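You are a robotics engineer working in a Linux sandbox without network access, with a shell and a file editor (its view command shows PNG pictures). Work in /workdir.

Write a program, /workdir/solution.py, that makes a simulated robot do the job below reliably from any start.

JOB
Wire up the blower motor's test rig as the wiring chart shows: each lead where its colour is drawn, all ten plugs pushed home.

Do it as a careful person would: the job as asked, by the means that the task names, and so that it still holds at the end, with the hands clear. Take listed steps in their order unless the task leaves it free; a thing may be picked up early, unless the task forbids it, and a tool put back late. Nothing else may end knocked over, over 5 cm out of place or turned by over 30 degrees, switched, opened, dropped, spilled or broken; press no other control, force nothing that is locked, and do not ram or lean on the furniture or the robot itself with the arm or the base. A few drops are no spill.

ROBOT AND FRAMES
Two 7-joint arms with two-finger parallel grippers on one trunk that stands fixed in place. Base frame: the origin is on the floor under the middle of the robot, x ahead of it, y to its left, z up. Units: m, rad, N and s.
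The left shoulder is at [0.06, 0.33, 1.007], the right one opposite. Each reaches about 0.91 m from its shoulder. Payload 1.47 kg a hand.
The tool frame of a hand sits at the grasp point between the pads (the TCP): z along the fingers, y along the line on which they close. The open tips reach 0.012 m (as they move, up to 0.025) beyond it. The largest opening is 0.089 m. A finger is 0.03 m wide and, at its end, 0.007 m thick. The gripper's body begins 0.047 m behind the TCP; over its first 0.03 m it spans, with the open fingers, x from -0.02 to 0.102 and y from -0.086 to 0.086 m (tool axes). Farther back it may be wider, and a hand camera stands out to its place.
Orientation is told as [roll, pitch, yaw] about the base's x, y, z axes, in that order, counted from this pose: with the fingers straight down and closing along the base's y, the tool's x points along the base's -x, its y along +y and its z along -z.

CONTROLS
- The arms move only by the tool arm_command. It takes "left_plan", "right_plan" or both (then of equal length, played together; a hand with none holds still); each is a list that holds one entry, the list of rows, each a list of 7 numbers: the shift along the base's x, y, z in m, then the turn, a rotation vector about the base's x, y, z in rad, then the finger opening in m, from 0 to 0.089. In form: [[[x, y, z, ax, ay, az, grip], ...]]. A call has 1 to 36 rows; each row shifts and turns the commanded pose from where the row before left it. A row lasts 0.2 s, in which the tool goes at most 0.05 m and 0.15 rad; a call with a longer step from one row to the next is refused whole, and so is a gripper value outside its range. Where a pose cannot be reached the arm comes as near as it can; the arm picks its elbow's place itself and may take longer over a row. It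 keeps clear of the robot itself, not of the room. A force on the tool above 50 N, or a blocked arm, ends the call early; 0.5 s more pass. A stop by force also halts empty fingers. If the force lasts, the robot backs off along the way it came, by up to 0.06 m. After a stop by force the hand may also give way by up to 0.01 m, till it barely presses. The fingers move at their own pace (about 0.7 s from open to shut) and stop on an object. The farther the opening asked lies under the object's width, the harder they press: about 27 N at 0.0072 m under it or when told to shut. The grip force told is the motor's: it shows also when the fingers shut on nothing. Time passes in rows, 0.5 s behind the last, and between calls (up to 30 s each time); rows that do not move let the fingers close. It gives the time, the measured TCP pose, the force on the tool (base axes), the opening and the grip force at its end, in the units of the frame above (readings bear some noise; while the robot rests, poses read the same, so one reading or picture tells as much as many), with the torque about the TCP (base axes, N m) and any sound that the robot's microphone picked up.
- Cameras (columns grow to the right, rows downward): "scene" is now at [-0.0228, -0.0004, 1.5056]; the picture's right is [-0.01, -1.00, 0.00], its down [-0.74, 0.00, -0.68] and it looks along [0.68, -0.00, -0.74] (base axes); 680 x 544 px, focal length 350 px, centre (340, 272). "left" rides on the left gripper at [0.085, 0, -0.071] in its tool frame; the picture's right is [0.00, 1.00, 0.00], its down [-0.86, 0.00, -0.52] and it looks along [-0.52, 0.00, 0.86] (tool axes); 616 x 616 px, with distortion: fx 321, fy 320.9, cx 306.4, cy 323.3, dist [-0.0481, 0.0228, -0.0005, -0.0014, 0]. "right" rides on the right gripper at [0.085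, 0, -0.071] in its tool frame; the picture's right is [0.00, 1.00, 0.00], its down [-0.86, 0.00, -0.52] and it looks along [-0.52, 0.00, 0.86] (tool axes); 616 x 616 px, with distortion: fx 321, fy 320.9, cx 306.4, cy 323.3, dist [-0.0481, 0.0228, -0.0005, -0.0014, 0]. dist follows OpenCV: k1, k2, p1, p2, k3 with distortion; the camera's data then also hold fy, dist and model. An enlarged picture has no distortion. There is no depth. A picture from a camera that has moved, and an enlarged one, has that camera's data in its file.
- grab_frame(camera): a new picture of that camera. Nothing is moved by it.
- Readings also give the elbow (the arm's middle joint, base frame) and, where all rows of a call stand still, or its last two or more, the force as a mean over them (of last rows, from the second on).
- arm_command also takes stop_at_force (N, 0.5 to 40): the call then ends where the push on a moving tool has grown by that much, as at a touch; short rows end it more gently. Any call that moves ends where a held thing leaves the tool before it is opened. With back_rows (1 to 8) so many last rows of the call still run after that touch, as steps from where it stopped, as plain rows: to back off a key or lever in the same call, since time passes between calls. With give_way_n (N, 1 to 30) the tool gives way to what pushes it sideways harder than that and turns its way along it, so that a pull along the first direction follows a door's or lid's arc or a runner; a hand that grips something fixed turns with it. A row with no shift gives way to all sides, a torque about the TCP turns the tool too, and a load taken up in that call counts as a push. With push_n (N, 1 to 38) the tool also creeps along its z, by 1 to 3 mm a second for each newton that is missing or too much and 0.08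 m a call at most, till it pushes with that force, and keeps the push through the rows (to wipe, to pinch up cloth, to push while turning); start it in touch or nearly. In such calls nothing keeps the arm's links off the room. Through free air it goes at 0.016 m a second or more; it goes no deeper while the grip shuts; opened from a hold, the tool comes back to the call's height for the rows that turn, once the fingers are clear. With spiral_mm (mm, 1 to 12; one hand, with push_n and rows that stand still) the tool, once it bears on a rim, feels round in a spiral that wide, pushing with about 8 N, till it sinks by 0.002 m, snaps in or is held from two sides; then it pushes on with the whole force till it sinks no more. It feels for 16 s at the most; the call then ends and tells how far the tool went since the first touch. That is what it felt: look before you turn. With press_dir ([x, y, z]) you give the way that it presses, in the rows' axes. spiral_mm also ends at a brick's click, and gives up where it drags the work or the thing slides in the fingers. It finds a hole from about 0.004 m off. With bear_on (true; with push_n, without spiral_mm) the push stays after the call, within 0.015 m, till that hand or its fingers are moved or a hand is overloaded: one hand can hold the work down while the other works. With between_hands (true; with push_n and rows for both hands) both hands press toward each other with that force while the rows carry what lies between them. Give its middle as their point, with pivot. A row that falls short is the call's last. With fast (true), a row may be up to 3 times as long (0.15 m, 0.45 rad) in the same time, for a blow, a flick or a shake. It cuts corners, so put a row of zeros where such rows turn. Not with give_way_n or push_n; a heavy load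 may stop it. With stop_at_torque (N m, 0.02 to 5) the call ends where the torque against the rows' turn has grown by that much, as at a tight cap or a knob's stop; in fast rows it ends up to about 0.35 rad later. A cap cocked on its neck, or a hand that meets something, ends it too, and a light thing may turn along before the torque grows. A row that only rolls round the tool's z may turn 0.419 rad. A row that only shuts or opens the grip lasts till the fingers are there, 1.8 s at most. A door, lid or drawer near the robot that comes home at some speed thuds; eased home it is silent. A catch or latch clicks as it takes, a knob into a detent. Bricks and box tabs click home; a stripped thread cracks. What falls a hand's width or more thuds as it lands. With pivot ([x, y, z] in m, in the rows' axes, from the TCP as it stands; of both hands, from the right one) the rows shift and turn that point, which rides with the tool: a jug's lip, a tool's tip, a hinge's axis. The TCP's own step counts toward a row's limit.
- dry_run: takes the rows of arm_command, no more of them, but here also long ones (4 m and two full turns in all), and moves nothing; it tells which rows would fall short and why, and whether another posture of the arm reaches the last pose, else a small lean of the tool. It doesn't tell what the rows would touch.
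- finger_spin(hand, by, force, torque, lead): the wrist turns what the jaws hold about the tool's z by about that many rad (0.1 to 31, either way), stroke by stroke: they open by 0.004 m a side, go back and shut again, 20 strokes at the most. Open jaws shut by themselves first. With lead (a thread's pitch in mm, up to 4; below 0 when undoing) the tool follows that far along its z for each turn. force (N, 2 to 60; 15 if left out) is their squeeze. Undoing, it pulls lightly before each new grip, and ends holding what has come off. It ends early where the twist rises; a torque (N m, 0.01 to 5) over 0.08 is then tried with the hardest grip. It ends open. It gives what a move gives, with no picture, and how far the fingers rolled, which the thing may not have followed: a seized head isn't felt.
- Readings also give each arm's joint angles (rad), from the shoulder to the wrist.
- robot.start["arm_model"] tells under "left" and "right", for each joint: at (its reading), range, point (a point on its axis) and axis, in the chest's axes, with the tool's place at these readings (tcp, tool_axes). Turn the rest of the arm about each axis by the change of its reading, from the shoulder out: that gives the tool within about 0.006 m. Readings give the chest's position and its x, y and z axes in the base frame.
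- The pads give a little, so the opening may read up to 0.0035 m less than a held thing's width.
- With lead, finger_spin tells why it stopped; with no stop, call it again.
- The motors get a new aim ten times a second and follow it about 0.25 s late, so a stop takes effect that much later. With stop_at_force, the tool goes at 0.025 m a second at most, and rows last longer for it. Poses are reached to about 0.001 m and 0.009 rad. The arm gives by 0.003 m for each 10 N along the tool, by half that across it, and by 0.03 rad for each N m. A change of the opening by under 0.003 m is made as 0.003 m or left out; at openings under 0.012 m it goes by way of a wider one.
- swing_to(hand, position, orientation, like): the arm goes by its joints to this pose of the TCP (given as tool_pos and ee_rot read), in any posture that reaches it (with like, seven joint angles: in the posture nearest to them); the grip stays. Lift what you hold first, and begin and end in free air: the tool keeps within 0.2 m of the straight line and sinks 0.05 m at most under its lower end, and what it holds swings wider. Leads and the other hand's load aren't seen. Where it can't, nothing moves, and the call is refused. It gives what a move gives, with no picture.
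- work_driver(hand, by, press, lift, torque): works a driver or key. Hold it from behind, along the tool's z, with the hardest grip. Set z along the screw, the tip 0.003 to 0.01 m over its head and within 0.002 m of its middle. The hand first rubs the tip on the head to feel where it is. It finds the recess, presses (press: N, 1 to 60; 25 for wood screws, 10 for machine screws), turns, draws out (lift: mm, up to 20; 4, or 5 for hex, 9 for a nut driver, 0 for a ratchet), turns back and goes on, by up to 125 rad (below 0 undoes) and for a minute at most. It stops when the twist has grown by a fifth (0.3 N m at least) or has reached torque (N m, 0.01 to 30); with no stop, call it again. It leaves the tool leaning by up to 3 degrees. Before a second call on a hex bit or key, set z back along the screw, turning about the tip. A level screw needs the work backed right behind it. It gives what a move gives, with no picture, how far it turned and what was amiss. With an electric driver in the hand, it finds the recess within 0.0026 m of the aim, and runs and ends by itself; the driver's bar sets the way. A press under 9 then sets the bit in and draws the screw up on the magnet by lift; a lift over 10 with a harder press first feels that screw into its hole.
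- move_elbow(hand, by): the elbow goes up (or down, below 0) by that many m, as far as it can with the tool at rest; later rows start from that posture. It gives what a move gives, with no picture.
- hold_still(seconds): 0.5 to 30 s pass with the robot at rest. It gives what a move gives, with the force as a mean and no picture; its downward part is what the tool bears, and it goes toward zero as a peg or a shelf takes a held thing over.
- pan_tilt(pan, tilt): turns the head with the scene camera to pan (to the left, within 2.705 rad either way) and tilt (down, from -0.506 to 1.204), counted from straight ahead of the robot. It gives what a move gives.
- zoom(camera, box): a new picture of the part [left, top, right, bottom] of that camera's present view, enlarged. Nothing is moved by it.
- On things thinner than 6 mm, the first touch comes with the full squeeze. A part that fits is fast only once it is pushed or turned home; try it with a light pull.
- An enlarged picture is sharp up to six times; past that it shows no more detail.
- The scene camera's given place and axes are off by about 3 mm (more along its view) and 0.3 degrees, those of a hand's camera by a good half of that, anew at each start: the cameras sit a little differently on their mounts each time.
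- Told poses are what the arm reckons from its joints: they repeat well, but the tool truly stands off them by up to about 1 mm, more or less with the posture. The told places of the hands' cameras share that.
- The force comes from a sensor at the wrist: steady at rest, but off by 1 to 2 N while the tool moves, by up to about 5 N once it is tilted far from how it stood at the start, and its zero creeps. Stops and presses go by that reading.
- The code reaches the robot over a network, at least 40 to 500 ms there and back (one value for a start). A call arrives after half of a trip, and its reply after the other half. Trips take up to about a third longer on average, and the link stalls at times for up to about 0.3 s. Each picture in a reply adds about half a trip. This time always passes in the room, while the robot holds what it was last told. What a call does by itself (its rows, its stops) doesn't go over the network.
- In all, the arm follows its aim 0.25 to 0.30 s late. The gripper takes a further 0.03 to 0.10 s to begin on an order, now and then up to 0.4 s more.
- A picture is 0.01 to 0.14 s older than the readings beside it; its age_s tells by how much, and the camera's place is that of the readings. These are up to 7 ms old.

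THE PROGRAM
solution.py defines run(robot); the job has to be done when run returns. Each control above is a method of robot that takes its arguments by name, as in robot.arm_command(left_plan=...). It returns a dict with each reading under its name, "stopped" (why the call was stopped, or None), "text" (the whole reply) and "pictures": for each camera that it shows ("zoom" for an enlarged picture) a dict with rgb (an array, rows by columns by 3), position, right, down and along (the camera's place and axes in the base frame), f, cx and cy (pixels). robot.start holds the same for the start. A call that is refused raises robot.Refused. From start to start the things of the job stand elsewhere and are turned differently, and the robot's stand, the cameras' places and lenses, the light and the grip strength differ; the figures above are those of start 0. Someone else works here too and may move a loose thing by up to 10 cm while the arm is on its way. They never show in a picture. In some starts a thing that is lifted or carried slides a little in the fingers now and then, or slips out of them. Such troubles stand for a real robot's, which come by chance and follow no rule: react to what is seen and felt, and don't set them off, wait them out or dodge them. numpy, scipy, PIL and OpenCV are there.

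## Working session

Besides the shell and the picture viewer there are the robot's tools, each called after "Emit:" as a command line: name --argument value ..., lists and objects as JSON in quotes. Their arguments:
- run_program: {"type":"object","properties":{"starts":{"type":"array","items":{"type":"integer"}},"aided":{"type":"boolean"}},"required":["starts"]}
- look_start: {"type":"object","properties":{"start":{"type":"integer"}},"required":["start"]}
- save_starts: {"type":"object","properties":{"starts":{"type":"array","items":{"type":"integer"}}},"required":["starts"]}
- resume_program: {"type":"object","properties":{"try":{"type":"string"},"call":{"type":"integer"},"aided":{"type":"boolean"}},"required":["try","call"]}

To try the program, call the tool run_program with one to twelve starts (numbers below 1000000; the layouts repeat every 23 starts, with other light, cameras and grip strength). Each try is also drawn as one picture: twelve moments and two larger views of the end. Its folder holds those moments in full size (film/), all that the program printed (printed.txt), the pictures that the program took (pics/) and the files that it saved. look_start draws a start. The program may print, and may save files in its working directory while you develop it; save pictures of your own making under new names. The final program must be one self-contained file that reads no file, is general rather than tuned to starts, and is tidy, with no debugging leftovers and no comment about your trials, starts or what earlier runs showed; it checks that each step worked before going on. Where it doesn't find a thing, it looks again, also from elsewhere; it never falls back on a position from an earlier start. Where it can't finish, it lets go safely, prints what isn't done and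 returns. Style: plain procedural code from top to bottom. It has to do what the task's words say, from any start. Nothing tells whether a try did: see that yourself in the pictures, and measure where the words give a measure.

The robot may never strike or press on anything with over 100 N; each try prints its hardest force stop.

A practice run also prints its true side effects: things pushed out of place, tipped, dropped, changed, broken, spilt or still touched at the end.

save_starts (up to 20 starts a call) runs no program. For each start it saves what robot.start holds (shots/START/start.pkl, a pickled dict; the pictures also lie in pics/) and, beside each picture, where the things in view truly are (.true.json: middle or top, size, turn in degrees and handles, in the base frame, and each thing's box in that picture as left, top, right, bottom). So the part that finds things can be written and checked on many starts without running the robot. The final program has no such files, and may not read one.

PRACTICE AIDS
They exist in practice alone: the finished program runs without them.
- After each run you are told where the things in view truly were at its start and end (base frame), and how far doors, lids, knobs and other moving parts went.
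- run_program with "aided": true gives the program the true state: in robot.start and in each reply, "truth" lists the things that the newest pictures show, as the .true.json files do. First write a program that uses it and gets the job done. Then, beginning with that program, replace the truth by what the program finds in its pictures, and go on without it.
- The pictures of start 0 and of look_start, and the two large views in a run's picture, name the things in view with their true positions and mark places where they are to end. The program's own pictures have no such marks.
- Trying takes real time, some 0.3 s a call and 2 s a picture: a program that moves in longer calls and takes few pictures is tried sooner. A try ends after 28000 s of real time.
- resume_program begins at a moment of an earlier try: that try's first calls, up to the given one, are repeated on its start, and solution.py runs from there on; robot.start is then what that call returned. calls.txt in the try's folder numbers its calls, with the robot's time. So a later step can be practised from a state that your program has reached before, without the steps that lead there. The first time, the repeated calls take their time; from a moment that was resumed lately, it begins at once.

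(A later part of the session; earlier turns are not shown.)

View /workdir/runs/012_start0/film.png

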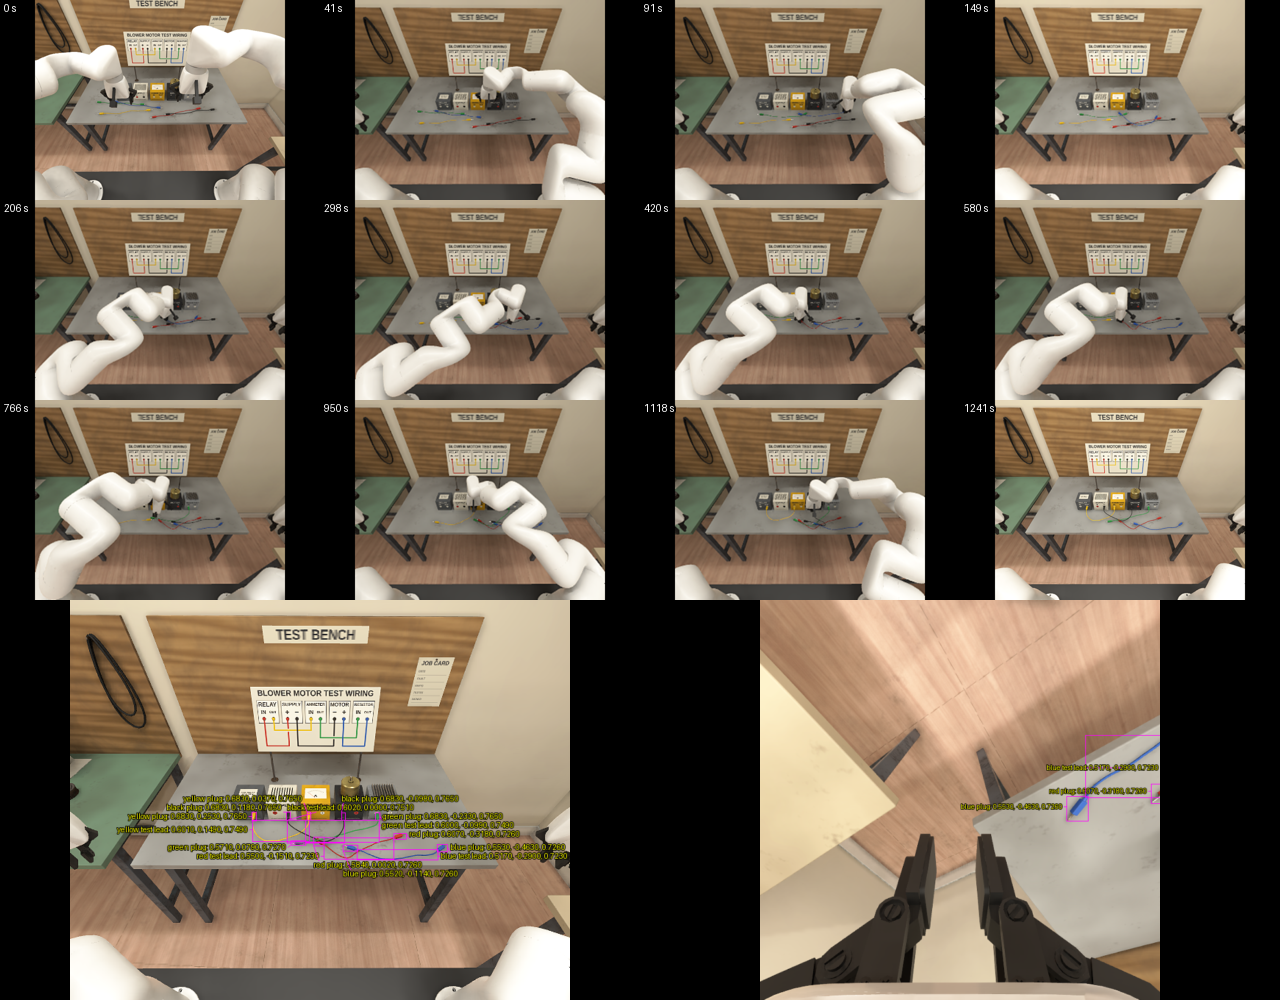

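```bash
cd /workdir; grep -n "EVENT\|feed " runs/012_start22/log.txt | cut -c1-60 | awk '{printf "%s | ", $0} END{print ""}' | sed 's/  */ /g' | cut -c1-2500; echo; awk '/feed stuck/{c++} c<1' runs/012_start22/log.txt | tail -24 | cut -c1-175
```

```text
26:[ 110.1 c62] feed missed | 27:[ 110.1 c62] EVENT missed | 52:[ 150.5 c90] feed stuck | 53:[ 150.5 c90] EVENT stuck | 57:[ 161.0 c95] EVENT blu9FAIL | 84:[ 210.8 c133] feed home | 86:[ 213.9 c135] EVENT blu9 | 97:[ 235.5 c154] EVENT notake | 98:[ 235.5 c154] EVENT shiftFAIL | 109:[ 257.2 c173] EVENT notake | 110:[ 257.2 c173] EVENT shiftFAIL | 118:[ 284.7 c193] EVENT shift | 127:[ 309.9 c213] EVENT shift | 158:[ 364.8 c257] feed stuck | 159:[ 364.8 c257] EVENT stuck | 163:[ 370.5 c261] EVENT blu7FAIL | 177:[ 402.8 c289] EVENT notake | 178:[ 402.8 c289] EVENT cableFAIL | 191:[ 434.2 c315] EVENT notake | 192:[ 434.2 c315] EVENT cableFAIL | 203:[ 467.7 c341] EVENT notake | 204:[ 467.7 c341] EVENT cableFAIL | 213:[ 488.7 c359] EVENT notake | 214:[ 488.7 c359] EVENT cableFAIL | 225:[ 518.2 c379] EVENT shift | 240:[ 549.7 c405] EVENT notake | 241:[ 549.7 c405] EVENT cableFAIL | 352:[ 722.6 c553] feed missed | 353:[ 722.6 c553] EVENT missed | 363:[ 782.1 c566] feed missed | 364:[ 782.1 c566] EVENT missed | 374:[ 796.5 c577] feed missed | 375:[ 796.5 c577] EVENT missed | 395:[ 821.2 c597] feed home | 397:[ 823.9 c599] EVENT gre5 | 421:[ 886.7 c635] feed home | 423:[ 889.4 c637] EVENT gre8 | 432:[ 917.0 c662] EVENT shift | 469:[1017.5 c761] EVENT shift | 478:[1044.1 c794] EVENT shift | 488:[1069.3 c827] EVENT shift | 498:[1095.5 c862] EVENT shift | 516:[1141.1 c892] feed missed | 517:[1141.1 c892] EVENT missed | 541:[1180.9 c919] feed stuck | 542:[1180.9 c919] EVENT stuck | 548:[1188.0 c924] EVENT bla3FAIL | 

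[ 111.6 c63]    move short right at [ 639.5 -187.5  798.5] aim [ 631.6 -187.2  796.1] [-2.567, -0.593, 2.777, 1.808, 0.269, 0.677, -3.065]
[ 116.5 c65] hold [-10.9  -0.2  31. ] pitch 0.1 -> [-12.9   0.3  33.2] pitch 2.7  true off [-8.8 -1.  27.7] pitch -1
[ 124.0 c69]       f [-1.9 -0.6 -1. ] F [-0.6  0.1 -0.7] T [-0.03, -0.11, 0.0] true x648.5 p-4 off[-9.3 -0.4 27.6]
[ 125.3 c70]       f [ 0.7 -0.6 -0.9] F [-0.4  0.1 -0.4] T [-0.03, -0.08, -0.01] true x650.5 p-4 off[-8.6 -0.4 27.6]
[ 126.5 c71]       f [ 2.8 -0.6 -0.8] F [-0.3  0.  -0.5] T [-0.01, -0.05, -0.01] true x652.5 p-4 off[-8.5 -0.4 27.7]
[ 127.8 c72]       f [ 5.5 -0.5 -0.9] F [-0.1  0.2 -0.4] T [-0.03, -0.03, -0.01] true x655.5 p-4 off[-8.8 -0.5 27.6]
[ 129.1 c73]       f [ 8.  -0.2 -0.1] F [-1.3  0.5 -0.6] T [-0.03, -0.06, 0.0] true x657.5 p-4 off[-8.4 -0.8 27.4]
[ 130.3 c74]       f [ 8.  -0.1 -0.3] F [-8.5 -0.3  2.3] T [-0.06, 0.02, -0.04] true x657.5 p-4 off[-8.3 -0.9 27.4]
[ 131.6 c75]       f [ 7.9 -0.1 -0.9] F [-13.4  -0.4   4.2] T [-0.07, 0.06, -0.05] true x658.5 p-4 off[-9.2 -0.9 28.2]
[ 132.8 c76]       f [ 8.  -0.1 -1. ] F [-14.8  -1.1   3.8] T [-0.07, 0.15, -0.07] true x658.5 p-4 off[-9.2 -0.9 28. ]
[ 134.1 c77]       f [ 7.9 -0.2 -1. ] F [-13.4  -0.3   2.2] T [-0.03, 0.19, -0.03] true x658.5 p-4 off[-9.3 -0.8 28.1]
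[ 135.4 c78]       f [ 7.9 -0.3 -1.1] F [-16.5  -0.3   2.9] T [-0.06, 0.24, -0.03] true x658.5 p-4 off[-9.3 -0.6 28.2]
[ 136.6 c79]       f [ 8.2 -0.6 -1.9] F [-22.4  -0.9   4.6] T [-0.08, 0.28, -0.06] true x658.5 p-4 off[-8.9 -0.4 27.6]
[ 137.9 c80]       f [ 8.3 -0.6 -2. ] F [-22.   -0.9   2.8] T [-0.05, 0.33, -0.04] true x658.5 p-3 off[-8.9 -0.4 27.4]
[ 139.1 c81]       f [ 9.2 -0.9 -2.3] F [-23.   -0.4   2. ] T [-0.05, 0.46, -0.03] true x657.5 p-3 off[-7.  -0.1 27.7]
[ 140.4 c82]       f [10.6 -1.1 -2.7] F [-26.6  -0.9   3.4] T [-0.05, 0.5, -0.05] true x657.5 p-3 off[-5.6 -0.1 27.3]
[ 141.7 c83]       f [10.5 -1.  -2.8] F [-26.6  -0.8   2.6] T [-0.05, 0.55, -0.04] true x657.5 p-3 off[-5.7 -0.1 27.3]
[ 142.9 c84]       f [11.6 -0.9 -2.3] F [-28.7  -1.    2.4] T [-0.06, 0.56, -0.05] true x658.5 p-4 off[-5.6 -0.2 26.9]
[ 144.2 c85]       f [13.7 -1.  -1.7] F [-29.7  -1.4   3.4] T [-0.07, 0.63, -0.06] true x658.5 p-4 off[-3.6  0.1 26.9]
[ 145.4 c86]       f [13.7 -1.  -1.8] F [-29.8  -1.    2.5] T [-0.08, 0.66, -0.05] true x658.5 p-5 off[-3.5  0.1 26.8]
[ 146.7 c87]       f [16.8 -1.1 -0.4] F [-28.7  -0.6   3.1] T [-0.06, 0.62, -0.04] true x658.5 p-6 off[-0.5 -0.  26.6]
[ 147.9 c88]       f [21.4 -2.   1.9] F [-26.7  -1.3   3. ] T [-0.07, 0.57, -0.06] true x658.6 p-9 off[ 4.  -0.1 26.4]
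[ 149.2 c89]       f [22.8 -2.1  2.6] F [-28.7  -0.8   3.6] T [-0.09, 0.68, -0.05] true x658.7 p-11 off[ 5.2 -0.2 25.6]
[ 150.5 c90]       f [23.6 -2.1  3.4] F [-27.9  -1.    3.4] T [-0.08, 0.71, -0.05] true x658.7 p-12 off[ 6.  -0.3 26.1]
```

```bash
cd /workdir; sed -n '133,163p' runs/012_start22/log.txt | sed 's/stopped in row.*as far along as the tool/…/' | cut -c1-200 | awk 'NR<5 || NR%2==0 || NR>24'; echo; sed -n '517,548p' runs/012_start22/log.txt | sed 's/stopped in row.*as far along as the tool/…/' | cut -c1-200 | awk 'NR<4 || NR%3==0 || NR>24'
```

```text
[ 326.5 c228] take True gap 0.012 28.3
[ 327.9 c230] hold [-6.  -0.  23.2] pitch -0.2 -> [-9.3 -1.8 26.6] pitch 0.2  true off [-6.3 -0.7 24. ] pitch -2
[ 330.8 c232] hold [-9.3 -1.8 26.6] pitch 0.2 -> [-10.8  -1.8  27.8] pitch 1.3  true off [-5.9 -0.2 23. ] pitch -2
[ 338.3 c236]       f [-1.2  0.9 -0.4] F [-0.8 -0.4  0.1] T [0.05, -0.1, -0.02] true x651.5 p-3 off[-6.1 -0.1 23.1]
[ 340.8 c238]       f [ 3.8  1.  -0.7] F [-0.8 -0.2  0. ] T [0.02, -0.1, -0.02] true x657.5 p-3 off[-7.  -0.2 24.1]
[ 343.4 c240]       f [ 8.4  1.  -2.2] F [-1.6 -0.3 -2. ] T [0.02, 0.05, -0.03] true x661.5 p-3 off[-6.4 -0.2 23.8]
[ 345.9 c242]       f [10.5  1.1 -2.2] F [-8.7  1.5  0.3] T [0.07, 0.09, 0.03] true x663.5 p-4 off[-6.3 -0.2 23.2]
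[ 348.4 c244]       f [11.6  1.  -2.3] F [-13.1   2.3   1.3] T [0.09, 0.11, 0.05] true x664.5 p-4 off[-6.  -0.1 24.2]
[ 350.9 c246]       f [11.8  1.  -2.3] F [-19.3   3.4   3.4] T [0.12, 0.15, 0.09] true x664.5 p-5 off[-6.  -0.1 23.2]
[ 353.4 c248]       f [12.1  1.  -2.5] F [-24.4   3.6   3.8] T [0.16, 0.27, 0.13] true x665.5 p-4 off[-6.7 -0.3 23.2]
[ 355.9 c250]       f [12.2  1.2 -2.5] F [-22.8   2.4   1.9] T [0.1, 0.33, 0.05] true x665.5 p-4 off[-6.4 -0.3 24.1]
[ 358.5 c252]       f [12.5  0.8 -2.8] F [-27.9   2.8   2.9] T [0.11, 0.35, 0.07] true x665.5 p-4 off[-6.1  0.1 24.1]
[ 361.0 c254]       f [13.9  1.  -3.1] F [-30.1   2.5   2.3] T [0.09, 0.47, 0.04] true x665.5 p-4 off[-4.8 -0.1 23.6]
[ 363.5 c256]       f [19.1  1.1 -3.5] F [-28.5   1.5   0. ] T [0.08, 0.45, -0.01] true x668.5 p-3 off[-2.7 -0.2 22.7]
[ 364.8 c257]       f [23.3  0.9 -3.9] F [-25.1  -0.9  -0.9] T [-0.01, 0.39, -0.05] true x670.5 p-2 off[-0.6 -0.1 22. ]
[ 364.8 c257] feed stuck
[ 364.8 c257] EVENT stuck
[ 367.0 c258]    move short left at [654.8 -49.7 795.4] aim [635.2 -52.  788. ] [-2.307, -0.927, 2.775, 1.262, 0.262, 0.834, -2.66]
[ 367.6 c259]    ! arm_command stopped in row 1 (left hand): the held thing left the tool; the commanded pose is now the measured one None (array([646.9, -45.8, 796.5]), [-0.9, -0.6, 1.0], 0.0)
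[ 367.6 c259]    move short left at [646.9 -45.8 796.5] aim [593.2  -3.4 816. ] [-2.302, -0.911, 2.772, 1.279, 0.258, 0.857, -2.658]
[ 370.5 c261] EVENT blu7FAIL

[1141.1 c892] EVENT missed
[1142.4 c893]    move short left at [645.  216.4 791.6] aim [635.7 215.3 788.1] [-2.702, -0.574, 2.882, 1.852, 0.185, 0.597, -3.061]
[1146.7 c895] hold [-10.4  -0.8  26.2] pitch -0.0 -> [-11.9  -1.1  27.6] pitch 0.6  true off [-8.1 -0.1 24.4] pitch -2
[1157.4 c901]       f [ 3.1  0.6 -0.9] F [ 0.1 -0.6  0. ] T [0.09, 0.01, 0.0] true x656.5 p-2 off[-7.9 -0.1 24. ]
[1162.0 c904]       f [ 9.3  1.5 -2.3] F [-4.8  1.5 -0.5] T [0.12, 0.15, 0.07] true x662.5 p-4 off[-7.6 -0.1 24.1]
[1165.8 c907]       f [10.7  1.6 -2.6] F [-18.1   1.6   4.3] T [0.1, 0.27, 0.07] true x663.5 p-6 off[-7.1 -0.2 23.8]
[1169.5 c910]       f [10.9  1.4 -2.8] F [-23.7   1.4   3.9] T [0.07, 0.37, 0.06] true x664.5 p-6 off[-7.8 -0.  24. ]
[1173.3 c913]       f [11.3  1.4 -3.2] F [-28.2   0.9   3.3] T [0.04, 0.52, 0.01] true x664.5 p-6 off[-7.5  0.  23.7]
[1177.1 c916]       f [16.6  1.7 -3.9] F [-29.7   0.6   1.4] T [0.11, 0.58, 0.03] true x664.5 p-5 off[-2.1 -0.2 23.1]
[1180.9 c919]       f [23.9  1.7 -4. ] F [-29.9   0.1   0.4] T [0.07, 0.62, -0.04] true x665.5 p-5 off[ 4.1  0.1 22.6]
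[1180.9 c919] feed stuck
[1180.9 c919] EVENT stuck
[1183.3 c920]    move short left at [657.1 218.2 798.4] aim [634.4 217.9 790.5] [-2.738, -0.593, 2.901, 1.782, 0.183, 0.658, -3.054]
[1184.4 c921]    ! arm_command … got None (array([657.6, 219.6, 800. ]), [0.1, 0.2, 0.0], 0.0)
[1184.4 c921]    move short left at [657.6 219.6 800. ] aim [594.8 218.1 798.4] [-2.731, -0.59, 2.894, 1.787, 0.188, 0.649, -3.06]
[1185.7 c922]    ! arm_command … got None (array([656.1, 218.2, 793. ]), [-0.4, -0.7, 0.5], 0.0)
[1185.7 c922]    move short left at [656.1 218.2 793. ] aim [657.6 219.6 751.1] [-2.726, -0.604, 2.89, 1.789, 0.199, 0.641, -3.065]
[1188.0 c924] EVENT bla3FAIL
```

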